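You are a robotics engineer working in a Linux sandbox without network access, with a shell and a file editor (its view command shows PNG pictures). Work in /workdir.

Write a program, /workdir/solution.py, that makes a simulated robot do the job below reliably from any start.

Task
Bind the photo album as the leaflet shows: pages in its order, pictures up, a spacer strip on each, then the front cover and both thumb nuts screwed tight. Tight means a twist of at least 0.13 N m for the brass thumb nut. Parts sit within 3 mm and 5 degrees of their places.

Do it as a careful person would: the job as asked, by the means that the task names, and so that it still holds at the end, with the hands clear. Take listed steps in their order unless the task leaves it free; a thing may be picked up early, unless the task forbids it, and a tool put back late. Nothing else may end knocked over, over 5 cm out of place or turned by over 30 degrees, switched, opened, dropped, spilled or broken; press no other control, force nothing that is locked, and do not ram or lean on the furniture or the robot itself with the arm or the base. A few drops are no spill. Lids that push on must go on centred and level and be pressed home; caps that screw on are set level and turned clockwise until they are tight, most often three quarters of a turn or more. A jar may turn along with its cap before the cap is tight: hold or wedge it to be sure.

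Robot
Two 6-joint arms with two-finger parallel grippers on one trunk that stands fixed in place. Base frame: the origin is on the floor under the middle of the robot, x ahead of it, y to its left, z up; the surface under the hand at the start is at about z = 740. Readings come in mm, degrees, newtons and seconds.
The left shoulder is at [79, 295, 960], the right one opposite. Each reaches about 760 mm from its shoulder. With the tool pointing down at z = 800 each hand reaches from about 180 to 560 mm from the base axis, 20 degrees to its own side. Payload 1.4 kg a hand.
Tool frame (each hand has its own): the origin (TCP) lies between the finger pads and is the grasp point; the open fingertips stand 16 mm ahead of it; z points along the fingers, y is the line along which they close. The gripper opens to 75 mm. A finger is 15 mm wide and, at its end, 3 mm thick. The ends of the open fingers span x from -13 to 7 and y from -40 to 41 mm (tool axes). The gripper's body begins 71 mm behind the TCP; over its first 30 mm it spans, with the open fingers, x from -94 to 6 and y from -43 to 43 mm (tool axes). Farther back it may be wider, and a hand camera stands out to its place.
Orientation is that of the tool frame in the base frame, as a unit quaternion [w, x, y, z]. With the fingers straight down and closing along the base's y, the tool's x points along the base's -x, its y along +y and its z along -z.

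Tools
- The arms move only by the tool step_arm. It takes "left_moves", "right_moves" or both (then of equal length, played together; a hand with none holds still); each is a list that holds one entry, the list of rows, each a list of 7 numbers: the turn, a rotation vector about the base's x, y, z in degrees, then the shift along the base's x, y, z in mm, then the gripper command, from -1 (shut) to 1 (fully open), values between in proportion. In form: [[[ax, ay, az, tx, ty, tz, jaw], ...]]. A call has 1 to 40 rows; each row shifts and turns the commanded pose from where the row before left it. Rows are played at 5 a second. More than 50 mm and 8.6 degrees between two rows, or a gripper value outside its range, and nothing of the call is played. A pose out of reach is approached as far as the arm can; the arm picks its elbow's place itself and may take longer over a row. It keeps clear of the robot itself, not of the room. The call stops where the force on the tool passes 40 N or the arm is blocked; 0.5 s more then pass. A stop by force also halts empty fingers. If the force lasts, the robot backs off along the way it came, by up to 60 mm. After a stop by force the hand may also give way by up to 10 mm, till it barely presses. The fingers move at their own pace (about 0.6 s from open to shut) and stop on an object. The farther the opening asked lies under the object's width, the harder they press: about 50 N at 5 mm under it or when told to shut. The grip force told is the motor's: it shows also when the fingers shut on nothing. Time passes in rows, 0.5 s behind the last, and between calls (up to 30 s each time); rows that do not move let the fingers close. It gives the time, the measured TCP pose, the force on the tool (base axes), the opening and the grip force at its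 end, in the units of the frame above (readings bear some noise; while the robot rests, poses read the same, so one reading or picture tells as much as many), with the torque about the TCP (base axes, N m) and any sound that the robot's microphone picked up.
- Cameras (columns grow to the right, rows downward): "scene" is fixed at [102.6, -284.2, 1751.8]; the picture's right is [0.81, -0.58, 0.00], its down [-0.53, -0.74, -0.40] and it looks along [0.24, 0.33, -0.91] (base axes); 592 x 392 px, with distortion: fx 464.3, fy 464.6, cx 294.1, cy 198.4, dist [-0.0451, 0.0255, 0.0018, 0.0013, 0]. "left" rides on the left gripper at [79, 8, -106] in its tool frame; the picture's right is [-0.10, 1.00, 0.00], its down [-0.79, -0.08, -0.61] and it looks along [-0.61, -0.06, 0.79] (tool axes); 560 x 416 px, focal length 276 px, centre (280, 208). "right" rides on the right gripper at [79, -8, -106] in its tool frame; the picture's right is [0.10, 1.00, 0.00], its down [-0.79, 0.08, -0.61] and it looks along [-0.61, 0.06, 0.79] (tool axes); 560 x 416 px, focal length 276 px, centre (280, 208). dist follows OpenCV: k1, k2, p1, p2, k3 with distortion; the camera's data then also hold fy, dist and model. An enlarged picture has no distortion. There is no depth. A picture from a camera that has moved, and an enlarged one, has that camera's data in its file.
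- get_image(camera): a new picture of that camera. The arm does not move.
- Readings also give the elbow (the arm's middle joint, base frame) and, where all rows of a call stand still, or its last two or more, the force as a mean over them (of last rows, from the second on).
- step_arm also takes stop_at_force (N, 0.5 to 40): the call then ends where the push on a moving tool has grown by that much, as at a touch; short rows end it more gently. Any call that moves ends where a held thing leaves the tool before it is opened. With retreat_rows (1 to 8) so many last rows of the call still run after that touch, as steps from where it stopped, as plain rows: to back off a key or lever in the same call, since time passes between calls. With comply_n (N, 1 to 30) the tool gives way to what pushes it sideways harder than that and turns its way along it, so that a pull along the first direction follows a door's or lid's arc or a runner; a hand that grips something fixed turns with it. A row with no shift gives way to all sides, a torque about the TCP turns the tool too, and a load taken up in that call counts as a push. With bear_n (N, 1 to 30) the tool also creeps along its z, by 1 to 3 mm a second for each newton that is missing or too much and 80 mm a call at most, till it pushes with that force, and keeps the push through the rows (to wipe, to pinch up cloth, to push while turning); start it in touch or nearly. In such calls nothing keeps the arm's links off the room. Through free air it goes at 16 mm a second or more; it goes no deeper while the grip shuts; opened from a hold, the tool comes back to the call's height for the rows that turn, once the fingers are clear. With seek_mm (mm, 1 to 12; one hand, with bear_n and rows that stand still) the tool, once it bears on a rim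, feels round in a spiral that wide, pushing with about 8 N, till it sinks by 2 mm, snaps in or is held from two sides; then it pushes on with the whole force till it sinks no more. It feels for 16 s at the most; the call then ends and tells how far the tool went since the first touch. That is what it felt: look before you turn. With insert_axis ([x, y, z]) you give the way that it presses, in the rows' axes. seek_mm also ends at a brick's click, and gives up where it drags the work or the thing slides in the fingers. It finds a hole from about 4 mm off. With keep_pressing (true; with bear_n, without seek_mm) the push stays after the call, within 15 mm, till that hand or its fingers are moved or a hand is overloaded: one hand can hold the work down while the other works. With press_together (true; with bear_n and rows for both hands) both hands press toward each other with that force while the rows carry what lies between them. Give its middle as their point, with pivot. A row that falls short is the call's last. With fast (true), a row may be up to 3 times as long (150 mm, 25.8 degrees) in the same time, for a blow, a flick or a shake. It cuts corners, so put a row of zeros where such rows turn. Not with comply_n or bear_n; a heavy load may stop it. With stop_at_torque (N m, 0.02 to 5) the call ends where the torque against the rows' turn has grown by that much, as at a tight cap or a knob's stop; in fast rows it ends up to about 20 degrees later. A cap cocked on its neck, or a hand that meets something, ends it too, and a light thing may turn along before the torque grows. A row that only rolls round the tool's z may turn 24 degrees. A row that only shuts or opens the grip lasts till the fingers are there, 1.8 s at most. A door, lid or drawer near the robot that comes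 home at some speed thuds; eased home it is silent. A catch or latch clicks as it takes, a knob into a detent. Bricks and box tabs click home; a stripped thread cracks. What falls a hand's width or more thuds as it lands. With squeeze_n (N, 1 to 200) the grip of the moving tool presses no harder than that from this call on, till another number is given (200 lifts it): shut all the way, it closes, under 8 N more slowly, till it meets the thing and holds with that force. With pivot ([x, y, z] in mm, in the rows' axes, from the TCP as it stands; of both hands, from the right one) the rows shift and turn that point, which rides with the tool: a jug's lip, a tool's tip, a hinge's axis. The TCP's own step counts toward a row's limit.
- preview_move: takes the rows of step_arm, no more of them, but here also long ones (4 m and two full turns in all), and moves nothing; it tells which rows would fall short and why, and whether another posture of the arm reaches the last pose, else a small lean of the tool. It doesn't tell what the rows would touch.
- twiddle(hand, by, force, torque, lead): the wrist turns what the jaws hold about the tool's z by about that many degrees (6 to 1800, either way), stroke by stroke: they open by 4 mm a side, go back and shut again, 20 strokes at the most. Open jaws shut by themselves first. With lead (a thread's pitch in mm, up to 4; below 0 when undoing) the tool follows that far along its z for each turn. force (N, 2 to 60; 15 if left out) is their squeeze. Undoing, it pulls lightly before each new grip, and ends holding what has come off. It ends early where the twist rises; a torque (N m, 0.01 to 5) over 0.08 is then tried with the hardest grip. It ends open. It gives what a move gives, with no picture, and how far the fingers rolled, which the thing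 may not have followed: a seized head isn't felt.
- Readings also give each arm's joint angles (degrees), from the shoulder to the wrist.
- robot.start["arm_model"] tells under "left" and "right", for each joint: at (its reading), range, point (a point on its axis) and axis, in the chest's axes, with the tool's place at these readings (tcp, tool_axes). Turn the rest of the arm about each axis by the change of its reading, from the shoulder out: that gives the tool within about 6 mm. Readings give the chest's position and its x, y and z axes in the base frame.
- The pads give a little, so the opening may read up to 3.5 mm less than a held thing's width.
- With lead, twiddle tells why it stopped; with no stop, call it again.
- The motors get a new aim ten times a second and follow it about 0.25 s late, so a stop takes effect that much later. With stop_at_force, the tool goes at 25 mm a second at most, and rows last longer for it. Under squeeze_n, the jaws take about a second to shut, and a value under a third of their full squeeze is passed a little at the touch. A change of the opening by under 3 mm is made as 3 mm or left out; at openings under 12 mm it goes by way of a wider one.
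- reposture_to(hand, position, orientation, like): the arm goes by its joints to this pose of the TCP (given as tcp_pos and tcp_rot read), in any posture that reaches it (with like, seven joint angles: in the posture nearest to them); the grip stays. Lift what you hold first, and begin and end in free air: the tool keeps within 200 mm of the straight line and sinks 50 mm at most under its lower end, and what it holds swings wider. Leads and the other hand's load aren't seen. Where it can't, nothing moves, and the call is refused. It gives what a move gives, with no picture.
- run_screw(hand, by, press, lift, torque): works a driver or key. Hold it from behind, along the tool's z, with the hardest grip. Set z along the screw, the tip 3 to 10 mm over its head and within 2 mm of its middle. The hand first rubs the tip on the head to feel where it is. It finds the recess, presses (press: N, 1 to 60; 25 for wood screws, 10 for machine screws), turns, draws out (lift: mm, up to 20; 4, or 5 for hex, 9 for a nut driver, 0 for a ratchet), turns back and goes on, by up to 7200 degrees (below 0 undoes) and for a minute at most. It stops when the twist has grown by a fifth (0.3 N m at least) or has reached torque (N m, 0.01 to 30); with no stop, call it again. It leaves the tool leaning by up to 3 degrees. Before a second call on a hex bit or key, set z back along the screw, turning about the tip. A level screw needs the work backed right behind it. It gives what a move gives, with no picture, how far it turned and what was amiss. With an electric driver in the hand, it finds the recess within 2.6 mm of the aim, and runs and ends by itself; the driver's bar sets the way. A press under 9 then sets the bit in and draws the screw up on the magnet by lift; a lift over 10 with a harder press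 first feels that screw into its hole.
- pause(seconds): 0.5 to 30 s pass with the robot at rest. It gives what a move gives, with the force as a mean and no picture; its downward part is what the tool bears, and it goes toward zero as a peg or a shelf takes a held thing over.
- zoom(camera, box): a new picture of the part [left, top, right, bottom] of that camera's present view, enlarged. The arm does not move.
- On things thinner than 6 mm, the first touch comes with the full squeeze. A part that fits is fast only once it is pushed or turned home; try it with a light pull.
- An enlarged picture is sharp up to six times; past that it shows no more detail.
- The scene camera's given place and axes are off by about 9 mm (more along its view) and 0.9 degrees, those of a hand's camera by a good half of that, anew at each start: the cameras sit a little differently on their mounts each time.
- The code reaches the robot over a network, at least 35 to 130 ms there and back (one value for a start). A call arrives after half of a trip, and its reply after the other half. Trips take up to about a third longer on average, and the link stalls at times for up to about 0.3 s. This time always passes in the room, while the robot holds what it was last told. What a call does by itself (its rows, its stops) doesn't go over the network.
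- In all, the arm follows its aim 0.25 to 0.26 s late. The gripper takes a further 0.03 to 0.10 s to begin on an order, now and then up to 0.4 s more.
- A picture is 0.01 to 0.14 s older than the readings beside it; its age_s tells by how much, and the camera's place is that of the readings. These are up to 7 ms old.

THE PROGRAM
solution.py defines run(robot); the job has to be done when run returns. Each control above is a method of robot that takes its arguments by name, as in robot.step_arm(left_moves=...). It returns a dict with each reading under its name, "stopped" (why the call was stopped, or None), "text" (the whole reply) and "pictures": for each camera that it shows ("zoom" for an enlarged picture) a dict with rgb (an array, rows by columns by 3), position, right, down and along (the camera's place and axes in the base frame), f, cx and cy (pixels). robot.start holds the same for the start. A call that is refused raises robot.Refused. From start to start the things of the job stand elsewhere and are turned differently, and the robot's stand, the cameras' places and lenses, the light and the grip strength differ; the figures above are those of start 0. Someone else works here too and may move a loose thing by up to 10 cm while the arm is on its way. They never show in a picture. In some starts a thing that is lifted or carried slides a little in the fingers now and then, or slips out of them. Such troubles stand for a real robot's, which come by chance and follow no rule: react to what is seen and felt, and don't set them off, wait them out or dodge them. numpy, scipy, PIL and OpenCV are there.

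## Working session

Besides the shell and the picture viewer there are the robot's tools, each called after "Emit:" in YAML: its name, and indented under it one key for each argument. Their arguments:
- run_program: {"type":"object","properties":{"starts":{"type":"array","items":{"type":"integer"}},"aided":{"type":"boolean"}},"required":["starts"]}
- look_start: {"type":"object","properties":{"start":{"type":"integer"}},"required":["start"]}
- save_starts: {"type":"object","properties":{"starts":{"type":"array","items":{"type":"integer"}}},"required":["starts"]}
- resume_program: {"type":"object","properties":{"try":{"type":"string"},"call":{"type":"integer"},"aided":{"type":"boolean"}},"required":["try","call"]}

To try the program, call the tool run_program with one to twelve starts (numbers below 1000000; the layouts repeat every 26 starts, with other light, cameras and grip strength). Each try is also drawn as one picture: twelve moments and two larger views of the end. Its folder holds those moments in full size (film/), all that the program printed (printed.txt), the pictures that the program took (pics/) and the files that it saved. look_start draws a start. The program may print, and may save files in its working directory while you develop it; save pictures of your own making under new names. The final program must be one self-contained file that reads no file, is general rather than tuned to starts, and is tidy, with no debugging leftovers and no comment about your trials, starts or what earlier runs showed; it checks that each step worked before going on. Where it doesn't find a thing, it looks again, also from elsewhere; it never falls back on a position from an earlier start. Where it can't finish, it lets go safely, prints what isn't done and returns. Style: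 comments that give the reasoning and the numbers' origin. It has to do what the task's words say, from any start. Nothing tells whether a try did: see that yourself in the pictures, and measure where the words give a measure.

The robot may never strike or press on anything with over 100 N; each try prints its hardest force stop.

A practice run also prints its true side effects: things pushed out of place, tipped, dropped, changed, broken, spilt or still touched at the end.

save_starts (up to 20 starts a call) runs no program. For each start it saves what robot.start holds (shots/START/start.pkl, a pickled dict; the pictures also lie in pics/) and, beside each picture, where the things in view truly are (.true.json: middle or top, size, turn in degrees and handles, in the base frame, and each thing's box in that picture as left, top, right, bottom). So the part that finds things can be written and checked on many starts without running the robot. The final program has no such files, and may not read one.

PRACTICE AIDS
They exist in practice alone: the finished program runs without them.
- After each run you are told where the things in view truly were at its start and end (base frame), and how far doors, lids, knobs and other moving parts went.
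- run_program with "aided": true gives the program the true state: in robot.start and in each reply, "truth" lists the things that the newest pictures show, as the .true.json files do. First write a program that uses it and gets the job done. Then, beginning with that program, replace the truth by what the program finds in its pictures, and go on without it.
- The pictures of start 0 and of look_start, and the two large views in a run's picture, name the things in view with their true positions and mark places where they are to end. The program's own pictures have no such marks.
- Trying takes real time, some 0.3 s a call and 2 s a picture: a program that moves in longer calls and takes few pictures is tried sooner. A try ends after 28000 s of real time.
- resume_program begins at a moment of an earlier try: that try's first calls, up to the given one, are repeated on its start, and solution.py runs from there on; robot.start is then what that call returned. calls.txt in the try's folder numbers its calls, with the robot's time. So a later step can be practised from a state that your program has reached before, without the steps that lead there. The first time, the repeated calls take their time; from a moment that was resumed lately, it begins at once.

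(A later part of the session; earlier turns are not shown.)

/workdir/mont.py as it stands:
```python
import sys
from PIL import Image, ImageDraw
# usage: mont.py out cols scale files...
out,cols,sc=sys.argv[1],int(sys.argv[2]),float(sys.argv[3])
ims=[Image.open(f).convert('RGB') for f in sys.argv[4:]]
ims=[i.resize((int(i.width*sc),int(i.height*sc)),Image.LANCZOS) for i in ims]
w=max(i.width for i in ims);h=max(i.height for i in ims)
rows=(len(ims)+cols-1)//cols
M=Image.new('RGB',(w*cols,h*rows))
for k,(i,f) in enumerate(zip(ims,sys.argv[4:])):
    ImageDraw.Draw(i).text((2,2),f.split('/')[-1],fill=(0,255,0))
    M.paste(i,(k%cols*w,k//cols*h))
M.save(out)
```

View /workdir/v/a.png

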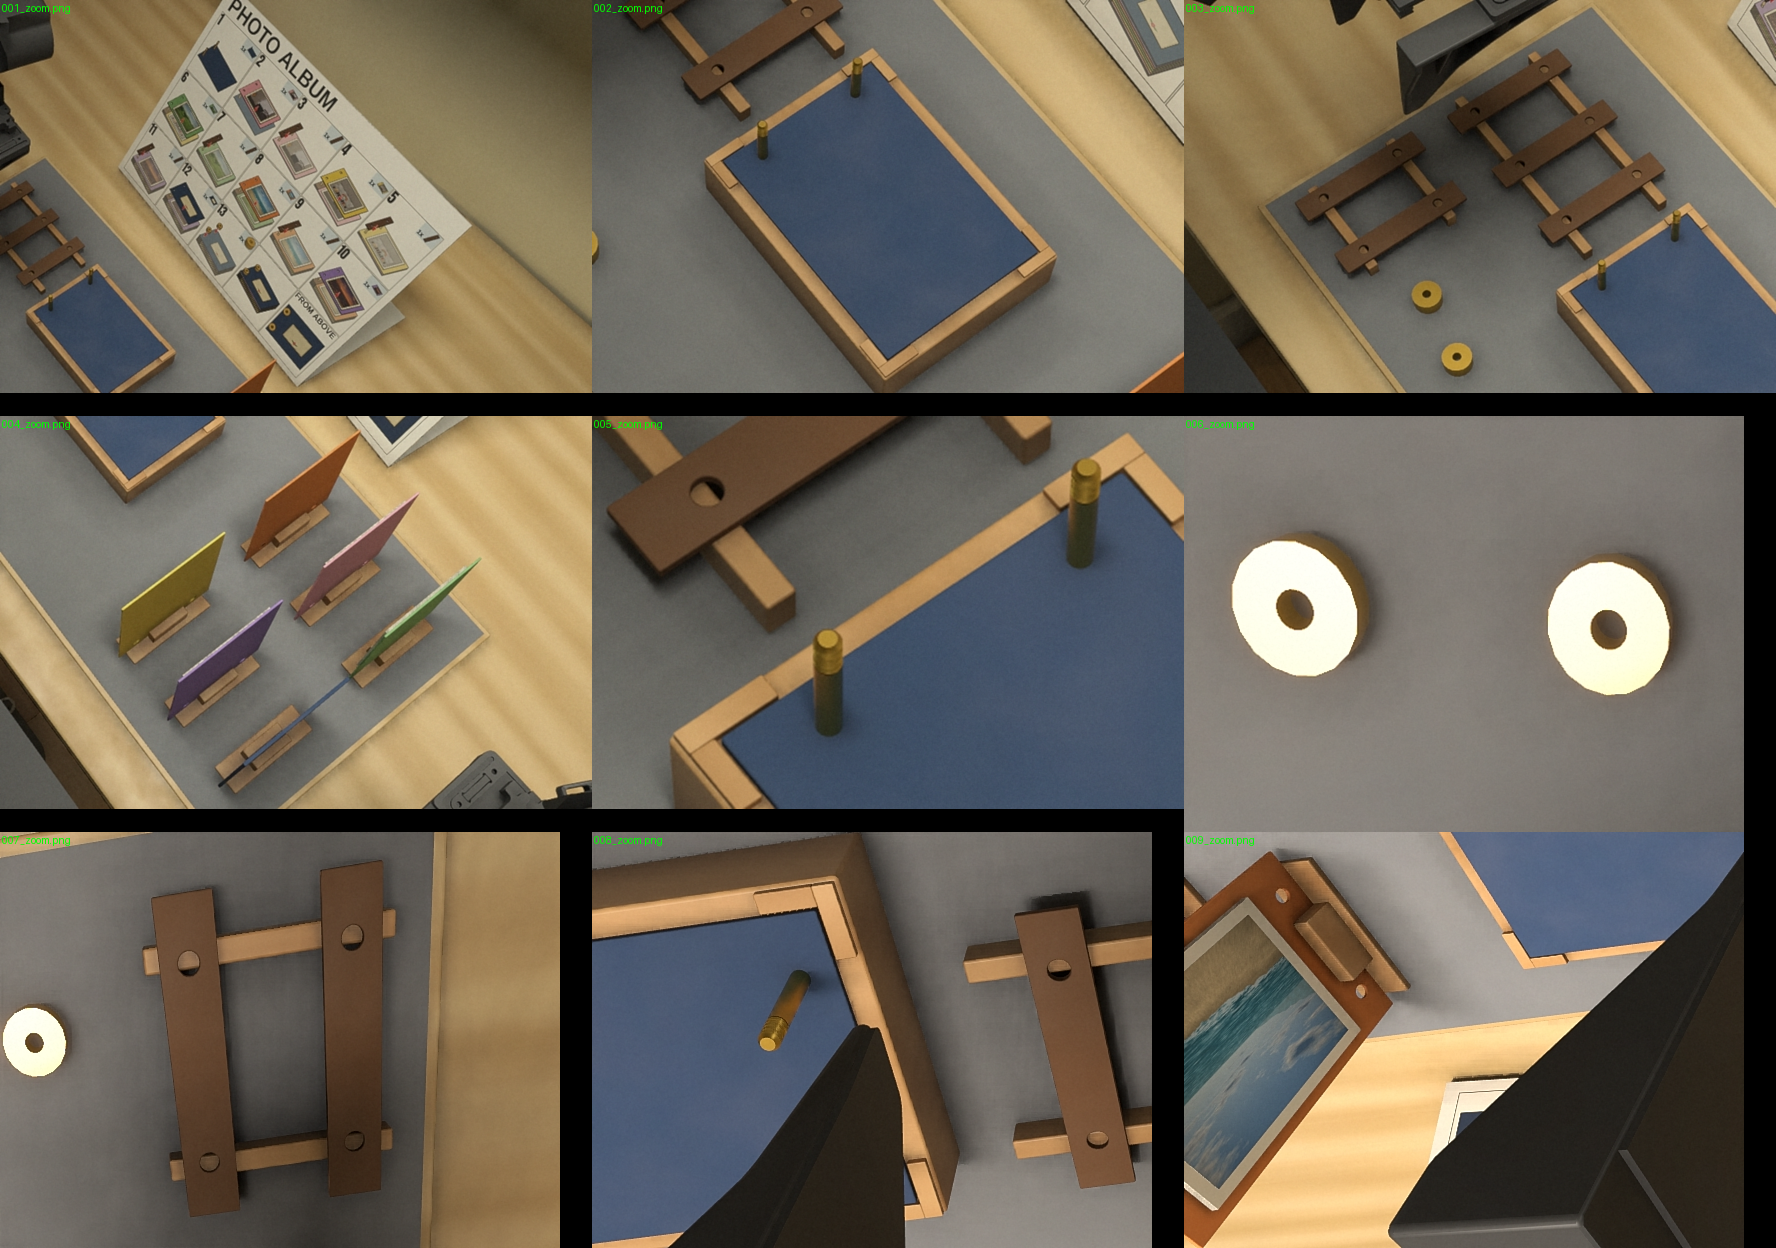

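View /workdir/runs/003_start0/film.png

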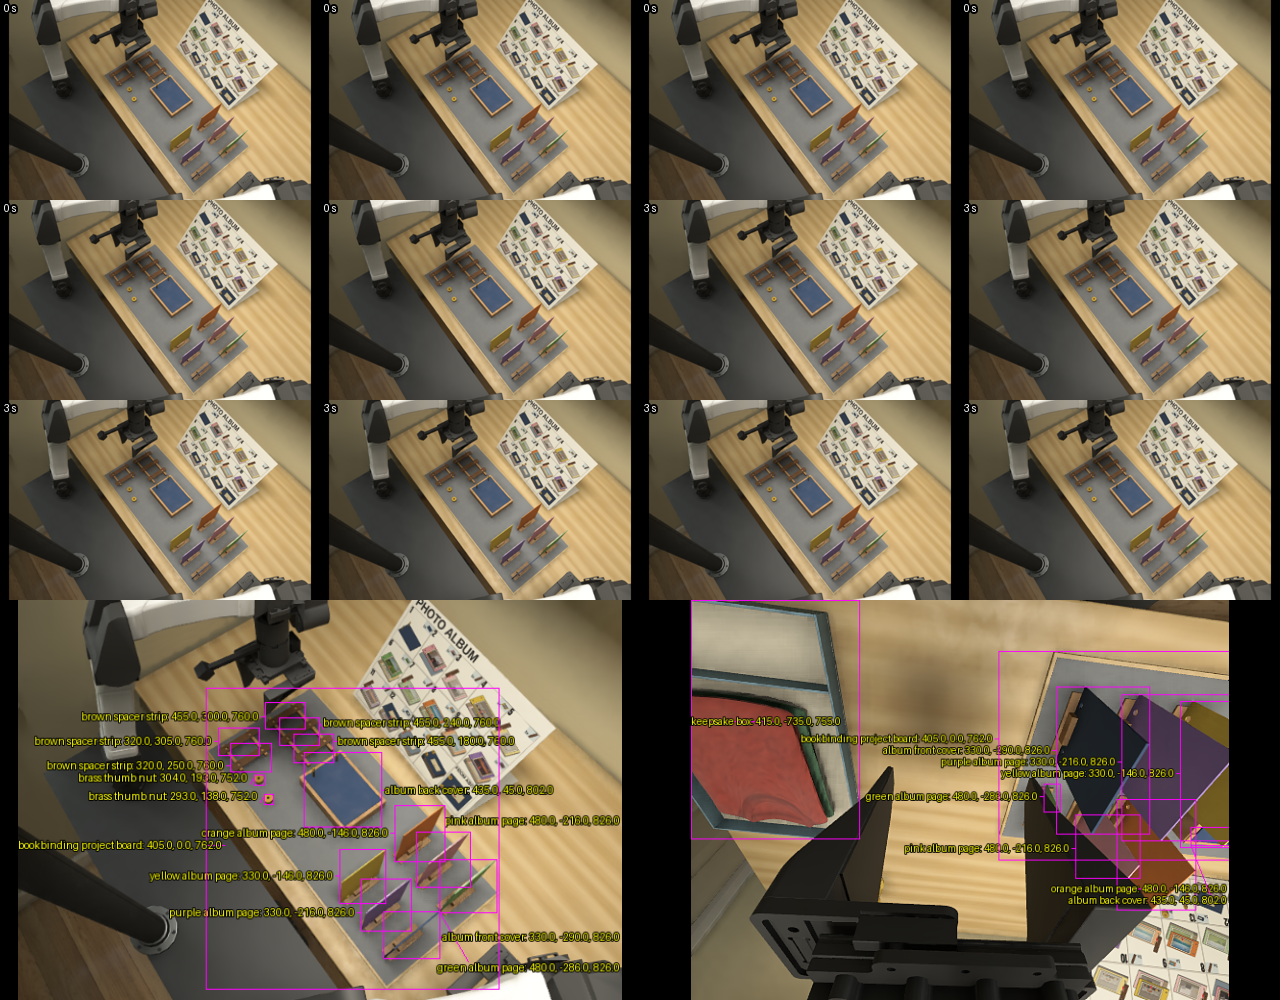

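```bash
cd /workdir; mkdir -p dev; cat > dev/base.py <<'E'
import numpy as np, pickle, cv2, time
from scipy.spatial.transform import Rotation as Rot
np.set_printoptions(precision=2,suppress=True,linewidth=160)
def rv(v): return Rot.from_rotvec(np.asarray(v,float),degrees=True).as_matrix()
def vr(R): return Rot.from_matrix(R).as_rotvec(degrees=True)
def qR(q): return Rot.from_quat([q[1],q[2],q[3],q[0]]).as_matrix()
DOWN=np.diag([-1.,1,-1])
class Kin:
    def __init__(s,start,side):
        m=start['arm_model'][side]; ix=[0,1,3,4,5,6]; c=np.array(start['chest position'])
        s.q0=np.array(m['at'])[ix]; s.rng=np.array(m['range'])[ix]
        s.pt=np.array(m['point'])[ix]+c; s.ax=np.array(m['axis'])[ix]; s.ax/=np.linalg.norm(s.ax,axis=1)[:,None]
        s.p=np.array(m['tcp'])+c; s.R=Rot.from_matrix(np.array(m['tool_axes']).T).as_matrix()
    def fk(s,q,full=False):
        R=np.eye(3);t=np.zeros(3);P=[];A=[]
        for i in range(6):
            P.append(R@s.pt[i]+t);A.append(R@s.ax[i])
            r=cv2.Rodrigues(s.ax[i]*np.radians(q[i]-s.q0[i]))[0]
            t=R@(s.pt[i]-r@s.pt[i])+t;R=R@r
        if full: return R@s.p+t,R@s.R,np.array(P),np.array(A)
        return R@s.p+t,R@s.R
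    def ik(s,p,R,q=None,lim=True):
        q=(s.q0 if q is None else q).copy()
        for it in range(60):
            p1,R1,P,A=s.fk(q,True)
            e=np.r_[p-p1,200*cv2.Rodrigues(R@R1.T)[0].ravel()]
            if np.linalg.norm(e)<.05:break
            J=np.vstack([np.cross(A,p1-P).T,200*A.T])
            d=np.degrees(np.linalg.solve(J.T@J+25*np.eye(6),J.T@e))
            q=q+d*min(1,20/abs(d).max())
            if lim:q=np.clip(q,s.rng[:,0],s.rng[:,1])
        return q,np.linalg.norm(e)
class Dev:
    def __init__(s,robot):
        s.r=robot;s.last=robot.start;s.log=[]
        s.cmd={h:s.read(h) for h in('left','right')};s.jaw={'left':1,'right':1}
    def read(s,h): return np.array(s.last[h+'_tcp_pos']),qR(s.last[h+'_tcp_rot'])
    def q(s,h): return np.array(s.last[h+'_joint angles'])[[0,1,3,4,5,6]]
    def go(s,h,p=None,R=None,jaw=None,v=30,w=7,still=0,**kw):
        p0,R0=s.cmd[h];p=p0 if p is None else np.array(p,float);R=R0 if R is None else R
        if jaw is not None:s.jaw[h]=jaw
        a=vr(R@R0.T);d=p-p0
        n=int(max(1,np.ceil(np.linalg.norm(d)/v),np.ceil(np.linalg.norm(a)/w)))
        rows=[[*map(float,a/n),*map(float,d/n),s.jaw[h]]]*n+[[0]*6+[s.jaw[h]]]*still
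        for i in range(0,len(rows),40):
            s.last=s.r.step_arm(**{h+'_moves':[rows[i:i+40]]},**kw)
            if s.last['stopped']:print('STOP',s.last['stopped']);break
        s.cmd[h]=(p,R)
        return s.last
    def show(s,h,tag=''):
        p,R=s.read(h);print(tag,h,'t',s.last['time'],'cmd',s.cmd[h][0],'err',p-s.cmd[h][0],vr(R@s.cmd[h][1].T),'F',s.last[h+'_force'],s.last[h+'_torque'],'op',s.last[h+'_opening'],'q',s.q(h))
    def pic(s,cam,box=None,tag=''):
        r=s.r.get_image(camera=cam) if box is None else s.r.zoom(camera=cam,box=[float(b) for b in box])
        p=dict(r['pictures'][cam if box is None else 'zoom']);p.update(cam=cam,box=box,tag=tag,truth=r.get('truth'),state={k:v for k,v in s.last.items() if k not in('pictures','truth','text')},cmd=dict(s.cmd))
        s.log.append(p);return p
    def campose(s,cam):
        c=s.r.start['pictures'][cam]
        C=np.array([c['right'],c['down'],c['along']]).T
        if cam=='scene':return c['position'],C
        p0=np.array(s.r.start[cam+'_tcp_pos']);R0=qR(s.r.start[cam+'_tcp_rot']);p,R=s.read(cam)
        return p+R@R0.T@(c['position']-p0),R@R0.T@C
    def zoom(s,cam,X,size,tag=''):
        c=s.r.start['pictures'][cam];o,C=s.campose(cam);x=C.T@(np.array(X)-o);H,W=c['rgb'].shape[:2]
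        u=c['f']*x[0]/x[2]+c['cx'];v=c['f']*x[1]/x[2]+c['cy'];h=min(H/2,c['f']*size/2/x[2]);w=h*W/H
        u=np.clip(u,w,W-w);v=np.clip(v,h,H-h)
        return s.pic(cam,[u-w,v-h,u+w,v+h],tag)
    def save(s): pickle.dump(s.log,open('log.pkl','wb'))
E
cat > solution.py <<'E'
import sys; sys.path.insert(0,'/workdir/dev')
from base import *
def run(robot):
    t0=time.time()
    d=Dev(robot)
    d.go('left',[480,150,880],DOWN);d.show('left')
    print('real',time.time()-t0)
    for i in range(2): d.go('left',still=1);d.show('left')
    d.pic('left');print('real',time.time()-t0)
    d.zoom('left',[435,110,800],110);d.zoom('left',[400,110,805],60);d.zoom('left',[455,180,760],130)
    print('real',time.time()-t0)
    for ax in range(3):
        for st in [.7]*6+[-.7]*9:
            d.go('left',d.cmd['left'][0]+np.eye(3)[ax]*st);p,R=d.read('left');print(d.cmd['left'][0],p,vr(R@DOWN.T),d.last['left_force'])
    print('real',time.time()-t0)
    d.go('left',[450,20,900],rv([-55,0,0])@DOWN);d.show('left')
    d.pic('left');d.zoom('left',[480,-146,826],190);d.zoom('left',[330,-146,826],190);d.zoom('left',[330,-146,760],90)
    d.go('left',[450,200,830],rv([-70,0,0])@DOWN);d.show('left')
    d.pic('left');d.zoom('left',[400,110,805],55)
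    d.go('right',[400,-146,960],DOWN);d.show('right')
    d.pic('right');d.zoom('right',[330,-150,901],130);d.zoom('right',[330,-150,901],45)
    d.zoom('scene',[450,280,880],330)
    d.save()
E
```

```text
(no output)
```

Emit:
run_program:
  starts: [0]
  aided: true

```text
start 0: the program ran to its end; ended at 51 s after 65 calls; force stops 0; side effects: none; picture: runs/004_start0/film.png
truly, at the start (base frame, mm): pink album page middle [480.0, -216.0, 826.0], turned 90.0 degrees; brown spacer strip middle [455.0, 300.0, 760.0], turned -90.0 degrees; yellow album page middle [330.0, -146.0, 826.0], turned 90.0 degrees; brown spacer strip middle [455.0, 240.0, 760.0], turned -90.0 degrees; green album page middle [480.0, -286.0, 826.0], turned 90.0 degrees; brown spacer strip middle [455.0, 180.0, 760.0], turned -90.0 degrees; orange album page middle [480.0, -146.0, 826.0], turned 90.0 degrees; brown spacer strip middle [320.0, 305.0, 760.0], turned -90.0 degrees; purple album page middle [330.0, -216.0, 826.0], turned 90.0 degrees; brown spacer strip middle [320.0, 250.0, 760.0], turned -90.0 degrees; album front cover middle [330.0, -290.0, 826.0], turned -51.0 degrees; brass thumb nut middle [304.0, 193.0, 752.0], turned 75.0 degrees; brass thumb nut middle [293.0, 138.0, 752.0], turned -109.0 degrees; album back cover middle [435.0, 45.0, 802.0], turned -90.0 degrees; bookbinding project board middle [405.0, 0.0, 762.0], turned -90.0 degrees; keepsake box middle [415.0, -735.0, 755.0], turned -90.0 degrees
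truly, at the end (base frame, mm): pink album page middle [480.0, -216.0, 826.0], turned 90.0 degrees; brown spacer strip middle [455.0, 300.0, 760.0], turned -90.0 degrees; yellow album page middle [330.0, -146.0, 826.0], turned 90.0 degrees; brown spacer strip middle [455.0, 240.0, 760.0], turned -90.0 degrees; green album page middle [480.0, -286.0, 826.0], turned 90.0 degrees; brown spacer strip middle [455.0, 180.0, 760.0], turned -90.0 degrees; orange album page middle [480.0, -146.0, 826.0], turned 90.0 degrees; brown spacer strip middle [320.0, 305.0, 760.0], turned -90.0 degrees; purple album page middle [330.0, -216.0, 826.0], turned 90.0 degrees; brown spacer strip middle [320.0, 250.0, 760.0], turned -90.0 degrees; album front cover middle [330.0, -290.0, 826.0], turned -51.0 degrees; brass thumb nut middle [304.0, 193.0, 752.0], turned 75.0 degrees; brass thumb nut middle [293.0, 138.0, 752.0], turned -109.0 degrees; album back cover middle [435.0, 45.0, 802.0], turned -90.0 degrees; bookbinding project board middle [405.0, 0.0, 762.0], turned -90.0 degrees; photo album leaflet middle [718.0, 40.0, 873.0], turned -94.0 degrees
. ] [475.7 154.1 874.5] [0.46 1.15 0.11] [-2.4, 0.0, -0.7]
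[477.9 153.5 880. ] [476.1 154.5 874.7] [0.46 1.03 0.23] [1.6, -0.5, -0.2]
[477.9 154.2 880. ] [476.1 154.5 874.8] [0.46 1.03 0.23] [2.3, -1.0, -1.4]
[477.9 153.5 880. ] [476.1 154.5 874.8] [0.46 1.03 0.23] [1.6, -0.9, -0.6]
[477.9 152.8 880. ] [476.  154.1 875. ] [0.46 1.03 0.11] [-0.1, 0.1, 0.1]
[477.9 152.1 880. ] [476.5 153.3 875. ] [0.34 0.8  0.11] [1.2, -0.4, -0.8]
[477.9 151.4 880. ] [476.5 153.4 875.1] [0.34 0.8  0.11] [0.3, -0.3, -0.8]
[477.9 150.7 880. ] [476.9 152.8 876.1] [0.34 0.69 0.  ] [-1.1, 1.0, 0.0]
[477.9 150.  880. ] [476.9 152.8 876.2] [0.34 0.69 0.11] [-3.5, 0.7, -1.6]
[477.9 149.3 880. ] [476.8 152.  876.5] [0.34 0.57 0.  ] [-3.0, 0.8, -1.7]
[477.9 148.6 880. ] [477.  150.8 877.2] [0.34 0.46 0.  ] [-3.2, 1.7, -0.9]
[477.9 147.9 880. ] [477.2 150.8 877.3] [0.34 0.34 0.  ] [-2.2, 1.1, -0.1]
[477.9 147.9 880.7] [477.2 150.7 877.4] [0.23 0.34 0.  ] [-1.9, 1.2, 0.6]
[477.9 147.9 881.4] [477.7 149.7 879.9] [0.23 0.23 0.  ] [-3.3, 1.5, -0.4]
[477.9 147.9 882.1] [478.  149.7 880.1] [0.23 0.23 0.  ] [-0.5, 0.9, 0.0]
[477.9 147.9 882.8] [477.4 149.9 880.2] [0.23 0.34 0.  ] [-1.0, 0.3, -1.2]
[477.9 147.9 883.5] [477.4 149.8 880.3] [0.23 0.34 0.  ] [-1.4, 0.4, -1.2]
[477.9 147.9 884.2] [479.3 148.9 885. ] [ 0.   -0.34  0.  ] [3.1, -0.1, 0.6]
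[477.9 147.9 883.5] [479.1 149.1 884.8] [ 0.   -0.23  0.  ] [-0.5, 0.2, -0.1]
[477.9 147.9 882.8] [478.3 149.4 883.2] [0.11 0.   0.  ] [1.7, -0.9, 1.2]
[477.9 147.9 882.1] [477.8 149.8 882.2] [0.23 0.23 0.  ] [1.9, -0.8, 1.1]
[477.9 147.9 881.4] [477.9 149.6 881.9] [0.23 0.11 0.  ] [1.6, -0.3, 0.9]
[477.9 147.9 880.7] [477.9 149.6 882. ] [0.23 0.11 0.  ] [0.4, -0.4, 0.8]
[477.9 147.9 880. ] [478.4 149.4 881.5] [0.11 0.11 0.  ] [2.2, -1.1, 0.9]
[477.9 147.9 879.3] [477.4 149.5 879.6] [0.23 0.23 0.  ] [2.4, -0.5, 0.4]
[477.9 147.9 878.6] [477.3 149.5 879.5] [0.23 0.23 0.  ] [1.5, -0.5, 0.9]
[477.9 147.9 877.9] [477.4 149.3 878.5] [0.23 0.23 0.  ] [1.2, -0.4, 0.8]
real 29.98951482772827
 left t 44.6 cmd [450.  20. 900.] err [ 2.   2.5 -5.9] [0.84 0.26 0.51] F [3.7, -0.2, -0.5] [0.08, -0.02, 0.06] op 74.9 q [18.1 41.7 84.8 29.8 39.8 29.9]
 left t 47.1 cmd [450. 200. 830.] err [-2.5 -0.6  2.3] [ 0.78 -0.13 -0.19] F [-3.2, -1.4, 0.7] [0.01, -0.04, 0.0] op 74.9 q [ -7.2  58.8  77.3  62.4  22.  -20.1]
 right t 50.2 cmd [ 400. -146.  960.] err [-1.7  0.   2.4] [0.34 0.   0.11] F [-3.2, -2.2, -1.1] [0.02, -0.01, 0.03] op 74.9 q [21.8 32.  67.4 80.4 89.7 21.7]
```

```bash
cd /workdir; head -26 runs/004_start0/printed.txt; python3 mont.py v/a.png 4 0.85 $(ls runs/004_start0/pics/*.png | grep -v 000_)
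```

```text
 left t 2.0 cmd [480. 150. 880.] err [-0.7  2.2  2.5] [ 0.   -0.46  0.11] F [-5.2, 2.8, -0.3] [0.0, -0.06, 0.0] op 74.9 q [17.7 53.7 48.6 77.4 90.1 17.8]
real 1.28947114944458
 left t 3.0 cmd [480. 150. 880.] err [-0.5  2.1  2.7] [ 0.   -0.46  0.11] F [-4.1, 1.6, -0.9] [0.0, -0.05, -0.04] op 74.9 q [17.7 53.7 48.5 77.4 90.1 17.8]
 left t 4.0 cmd [480. 150. 880.] err [-0.5  2.   2.7] [ 0.   -0.46  0.  ] F [-3.7, 1.9, -0.9] [-0.05, -0.05, -0.03] op 74.9 q [17.7 53.7 48.5 77.4 90.1 17.8]
real 3.0438780784606934
real 4.070964097976685
[480.7 150.  880. ] [481.  151.7 883.8] [ 0.   -0.57  0.  ] [-3.9, 1.3, -0.8]
[481.4 150.  880. ] [482.3 151.1 884. ] [ 0.   -0.46  0.  ] [-3.2, 0.8, -0.7]
[482.1 150.  880. ] [482.6 150.9 883.4] [ 0.   -0.46  0.  ] [-4.5, 2.2, -0.8]
[482.8 150.  880. ] [483.2 151.3 883.8] [ 0.   -0.46  0.11] [-5.1, 2.0, -0.4]
[483.5 150.  880. ] [483.3 151.2 883.9] [ 0.   -0.46  0.11] [-2.9, 1.4, -0.4]
[484.2 150.  880. ] [484.6 150.7 883.2] [ 0.   -0.46  0.11] [-2.6, 2.0, -1.4]
[483.5 150.  880. ] [484.9 150.5 883.3] [-0.11 -0.57  0.11] [-0.5, 1.2, 1.0]
[482.8 150.  880. ] [484.4 150.7 882.4] [ 0.   -0.46  0.11] [1.9, -0.7, -0.1]
[482.1 150.  880. ] [482.1 151.3 879.9] [0.23 0.23 0.11] [2.0, -1.7, 1.8]
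[481.4 150.  880. ] [480.7 151.8 878. ] [0.34 0.57 0.11] [5.0, -2.2, 0.3]
[480.7 150.  880. ] [480.3 151.9 876.9] [0.34 0.69 0.11] [3.3, -1.5, 0.1]
[480. 150. 880.] [479.3 151.9 875.2] [0.46 0.92 0.  ] [3.3, -1.5, -0.5]
[479.3 150.  880. ] [477.7 152.1 874.7] [0.46 1.03 0.  ] [3.7, -1.3, 0.2]
[478.6 150.  880. ] [477.7 152.1 874.7] [0.46 1.03 0.  ] [3.4, -1.4, -0.2]
[477.9 150.  880. ] [476.3 152.6 875.2] [0.46 1.03 0.  ] [3.9, -0.7, 1.1]
[477.9 150.7 880. ] [476.3 152.6 875.1] [0.46 1.15 0.  ] [3.2, -1.0, 0.5]
[477.9 151.4 880. ] [475.8 153.3 874.4] [0.46 1.15 0.  ] [1.8, -0.5, -0.4]
[477.9 152.1 880. ] [476.3 153.4 874.4] [0.34 1.03 0.11] [4.2, -1.4, 0.1]
[477.9 152.8 880. ] [475.7 154.1 874.5] [0.46 1.15 0.11] [-2.4, 0.0, -0.7]
[477.9 153.5 880. ] [476.1 154.5 874.7] [0.46 1.03 0.23] [1.6, -0.5, -0.2]
```

View /workdir/v/a.png

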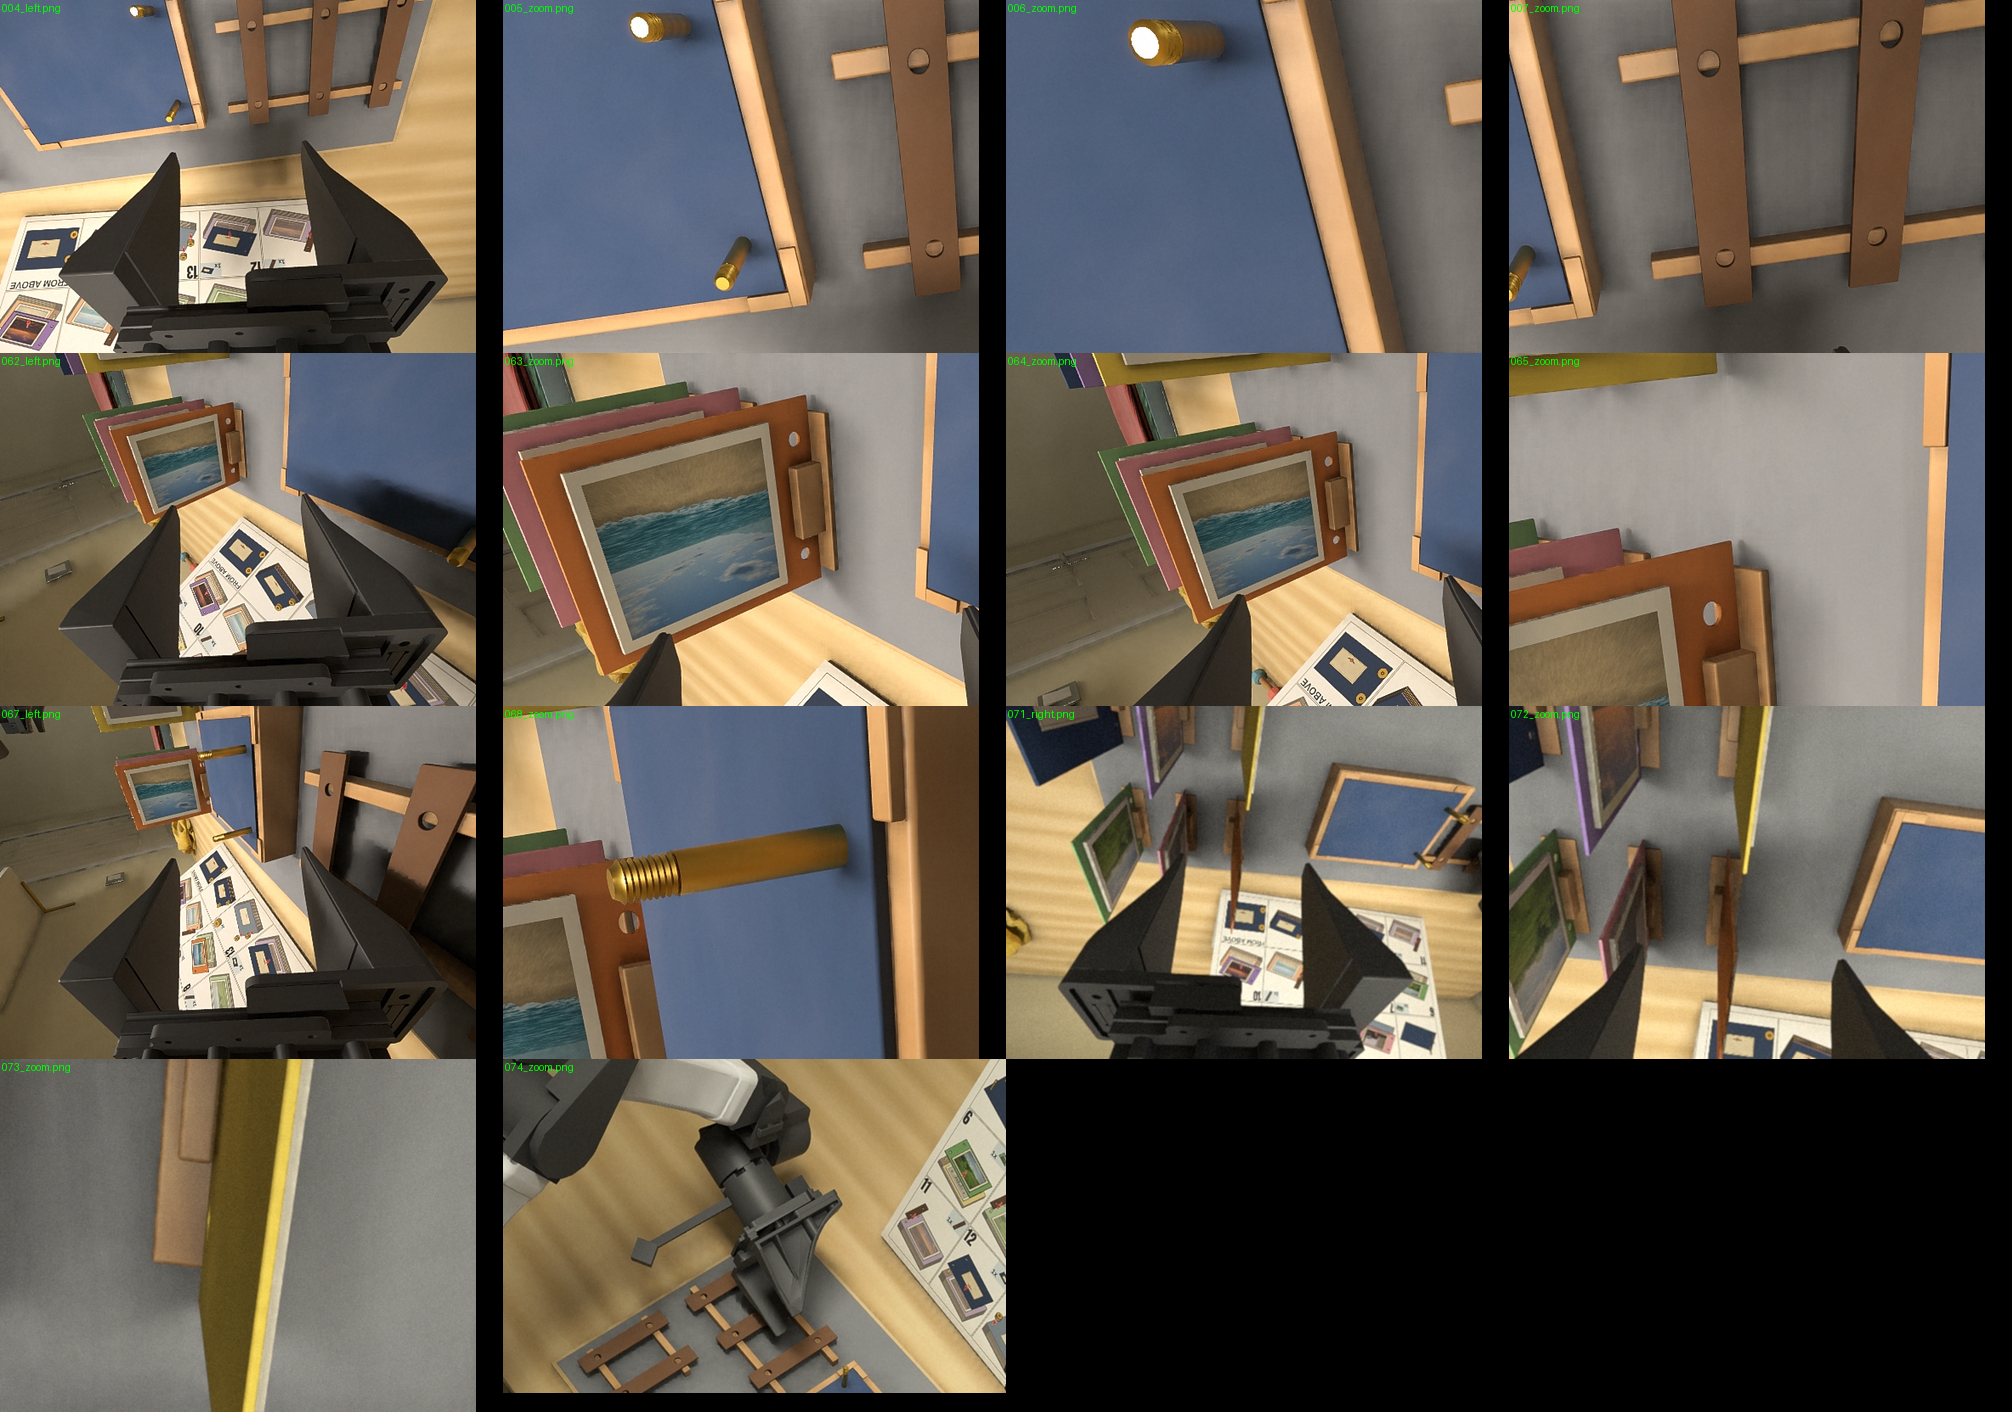

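```bash
cd /workdir; cat > dev/meas.py <<'E'
from base import *
from scipy.ndimage import map_coordinates
L=pickle.load(open('/workdir/runs/004_start0/log.pkl','rb'))
def refine_quad(img,c,r=4):
    img=img.astype(float);c=np.array(c,float)
    for it in range(3):
        lines=[]
        for i in range(4):
            a,b=c[i],c[(i+1)%4];t=(b-a)/np.linalg.norm(b-a);n=np.array([-t[1],t[0]])
            P=a+(b-a)*np.linspace(.05,.95,60)[:,None];s=np.arange(-r,r+.01,.25)
            X=P[:,None]+s[None,:,None]*n
            v=np.stack([map_coordinates(img[...,k],[X[...,1],X[...,0]],order=3) for k in range(3)],-1)
            g=np.linalg.norm(np.gradient(v,axis=1),axis=2);Q=P+s[g.argmax(1)][:,None]*n
            l=cv2.fitLine(Q.astype(np.float32),cv2.DIST_WELSCH,0.7,.01,.01).ravel()
            lines.append(np.cross([l[2],l[3],1],[l[2]+l[0],l[3]+l[1],1]))
        c=np.array([(lambda x:x[:2]/x[2])(np.cross(lines[i-1],lines[i])) for i in range(4)])
    return c
p=L[5];c=refine_quad(p['rgb'],[(357,50),(374,263),(115,376),(22,128)],2.5);print(c)
K=np.array([[p['f'],0,p['cx']-.5],[0,p['f'],p['cy']-.5],[0,0,1]])
obj=np.array([[0,0,0],[106,0,0],[106,150,0],[0,150,0]],float)
ok,r,t=cv2.solvePnP(obj,c,K,None);print(cv2.projectPoints(obj,r,t,K,None)[0].reshape(-1,2)-c,t.ravel())
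S=6
H=cv2.getPerspectiveTransform(c.astype(np.float32),((obj[:,:2]+10)*S).astype(np.float32))
w=cv2.warpPerspective(p['rgb'],H,(126*S,170*S),flags=cv2.INTER_CUBIC)
for i in range(0,170,10):
    for j in range(0,170,10): cv2.circle(w,(i*S,j*S),1,(0,255,0),-1)
a=cv2.resize(L[9]['rgb'][100:290,100:440],None,fx=3,fy=3,interpolation=cv2.INTER_CUBIC)
o=np.zeros((1020,756+1020,3),np.uint8);o[:,:756]=w;o[:570,756:]=a
cv2.imwrite('/workdir/v/a.png',o[...,::-1])
print(L[9]['f'],L[9]['position'])
E
cd dev; python3 meas.py
```

```text
[[356.23  48.2 ]
 [374.49 263.69]
 [118.86 379.75]
 [ 18.11 126.71]]
[[-0.36 -0.22]
 [ 0.5  -0.14]
 [-0.78  0.2 ]
 [ 0.57  0.1 ]] [  -4.91 -157.79  290.15]
1352.5 [368.3 301.7 863.2]
```

View /workdir/v/a.png

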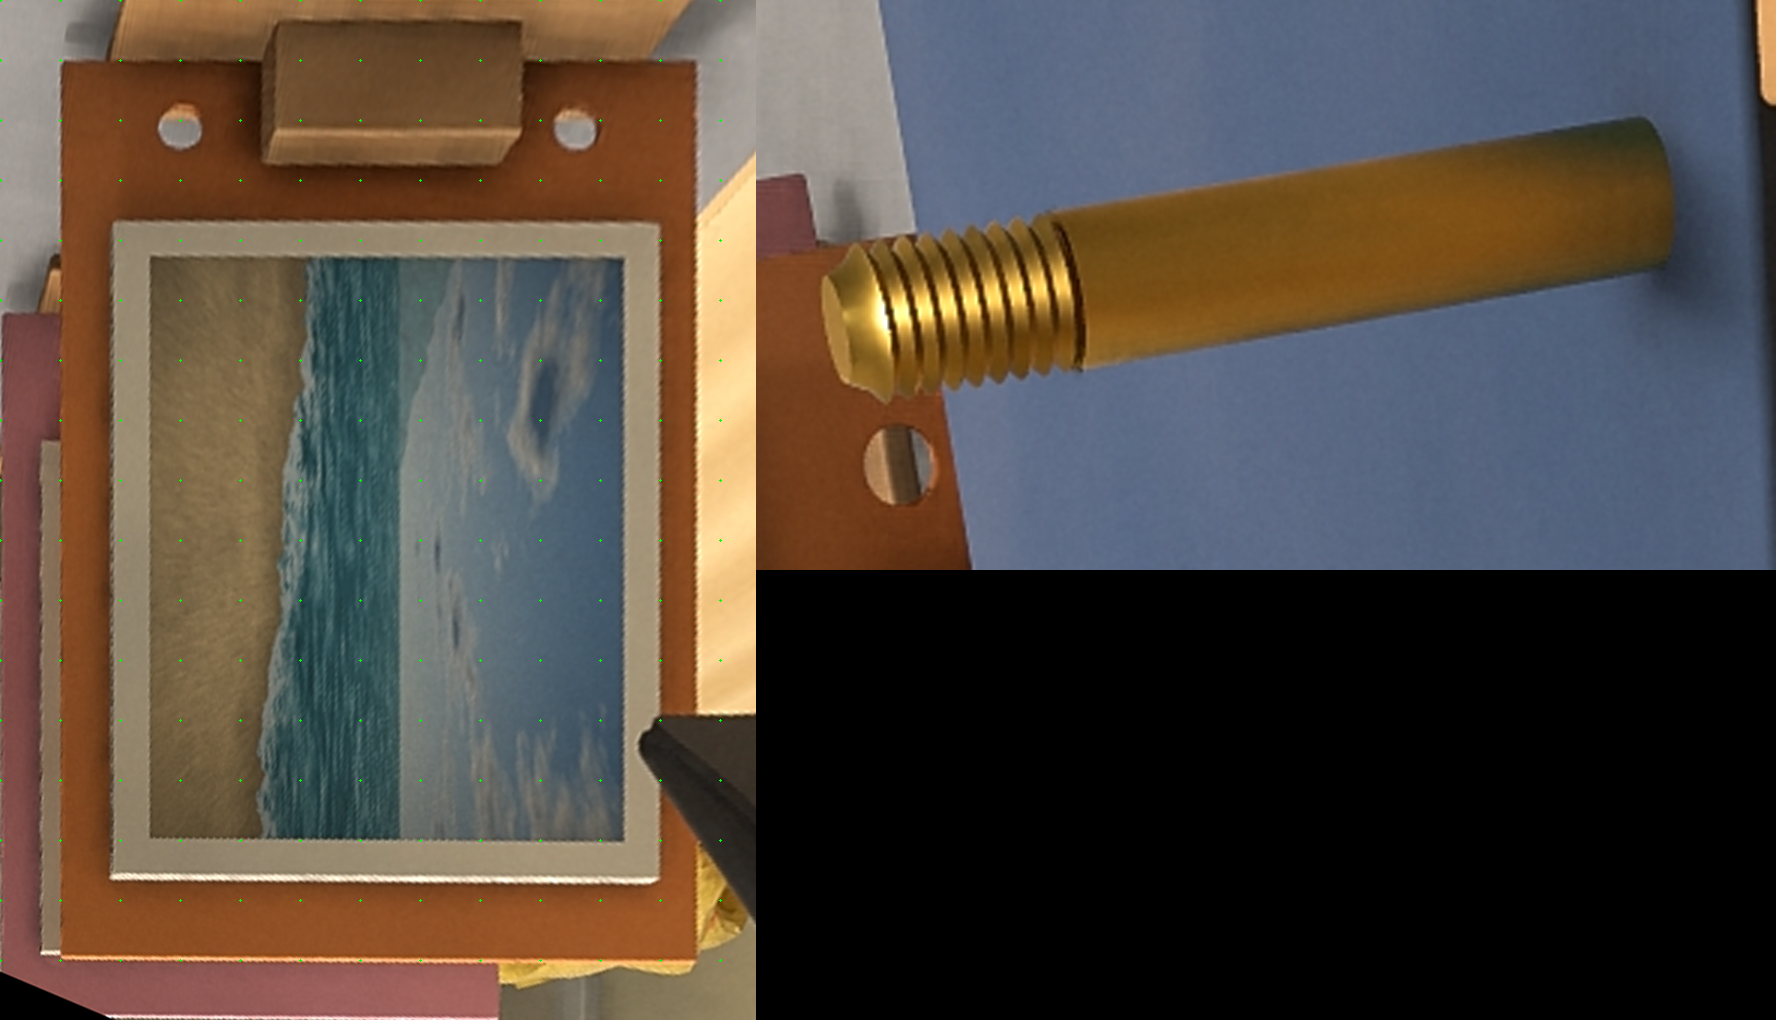

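```bash
cd /workdir; cat > dev/ortho.py <<'E'
from base import *
import json
def load(f):
    p=json.load(open(f+'.json'));p['rgb']=cv2.imread(f+'.png')[...,::-1].copy();return p
def ortho(p,z,x0,x1,y0,y1,S,org):
    X,Y=np.meshgrid(np.arange(x0,x1,1/S),np.arange(y0,y1,1/S),indexing='ij')
    P=np.stack([X+org[0],Y+org[1],X*0+z],-1)
    c=(P-p['o'])@p['C'];u=p['f']*c[...,0]/c[...,2]+p['cx']-.5;v=p['f']*c[...,1]/c[...,2]+p['cy']-.5
    w=cv2.remap(p['rgb'],u.astype('f4'),v.astype('f4'),cv2.INTER_CUBIC)
    for x in range(x0,x1,10):
        cv2.putText(w,str(x),(0,(x-x0)*S+4),0,.35,(0,255,0))
        for y in range(y0,y1,10): cv2.circle(w,((y-y0)*S,(x-x0)*S),1,(0,255,0),-1)
    for y in range(y0,y1,10):cv2.putText(w,str(y),((y-y0)*S-10,10),0,.35,(0,255,0))
    return w
P=[load(f'/workdir/runs/003_start0/pics/00{i}_zoom') for i in (2,3,4)]
pts=[(0,(131,159),(382,120,785)),(0,(279,62),(488,120,785)),(0,(447,252),(488,-30,785)),(0,(295,359),(382,-30,785)),
(1,(77,206),(245,340,746)),(1,(408,7),(565,340,746)),(2,(489,217),(565,-340,746))]
im=np.array([[(u[0]+.5-P[i]['cx'])/P[i]['f'],(u[1]+.5-P[i]['cy'])/P[i]['f']] for i,u,X in pts]);ob=np.array([X for _,_,X in pts],float)
C=np.array([P[0]['right'],P[0]['down'],P[0]['along']]);r=cv2.Rodrigues(C)[0];t=-C@np.array(P[0]['position'])
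ok,r,t=cv2.solvePnP(ob,im,np.eye(3),None,r,t.reshape(3,1),True);C=cv2.Rodrigues(r)[0].T;o=-C@t.ravel();print(o,P[0]['position'])
print((cv2.projectPoints(ob,r,t,np.eye(3),None)[0].reshape(-1,2)-im)*1000)
for p in P:p['o']=o;p['C']=C
org=(435,45)
a=ortho(P[0],784,-80,80,-100,100,4,org);b=ortho(P[1],759,-190,90,100,300,4,org);c=ortho(P[2],751,-170,110,-360,-160,4,org)
o=np.zeros((1120,2400,3),np.uint8);o[:640,:800]=a;o[:,800:1600]=b;o[:,1600:]=c
cv2.imwrite('/workdir/v/a.png',o[...,::-1])
E
cd dev; python3 ortho.py
```

```text
[  96.78 -303.52 1746.69] [102.6, -284.2, 1751.8]
[[ 0.46  0.84]
 [-0.04  1.08]
 [-0.79 -0.58]
 [ 0.38 -1.05]
 [-1.    0.23]
 [ 1.06 -0.53]
 [ 0.01  0.04]]
```

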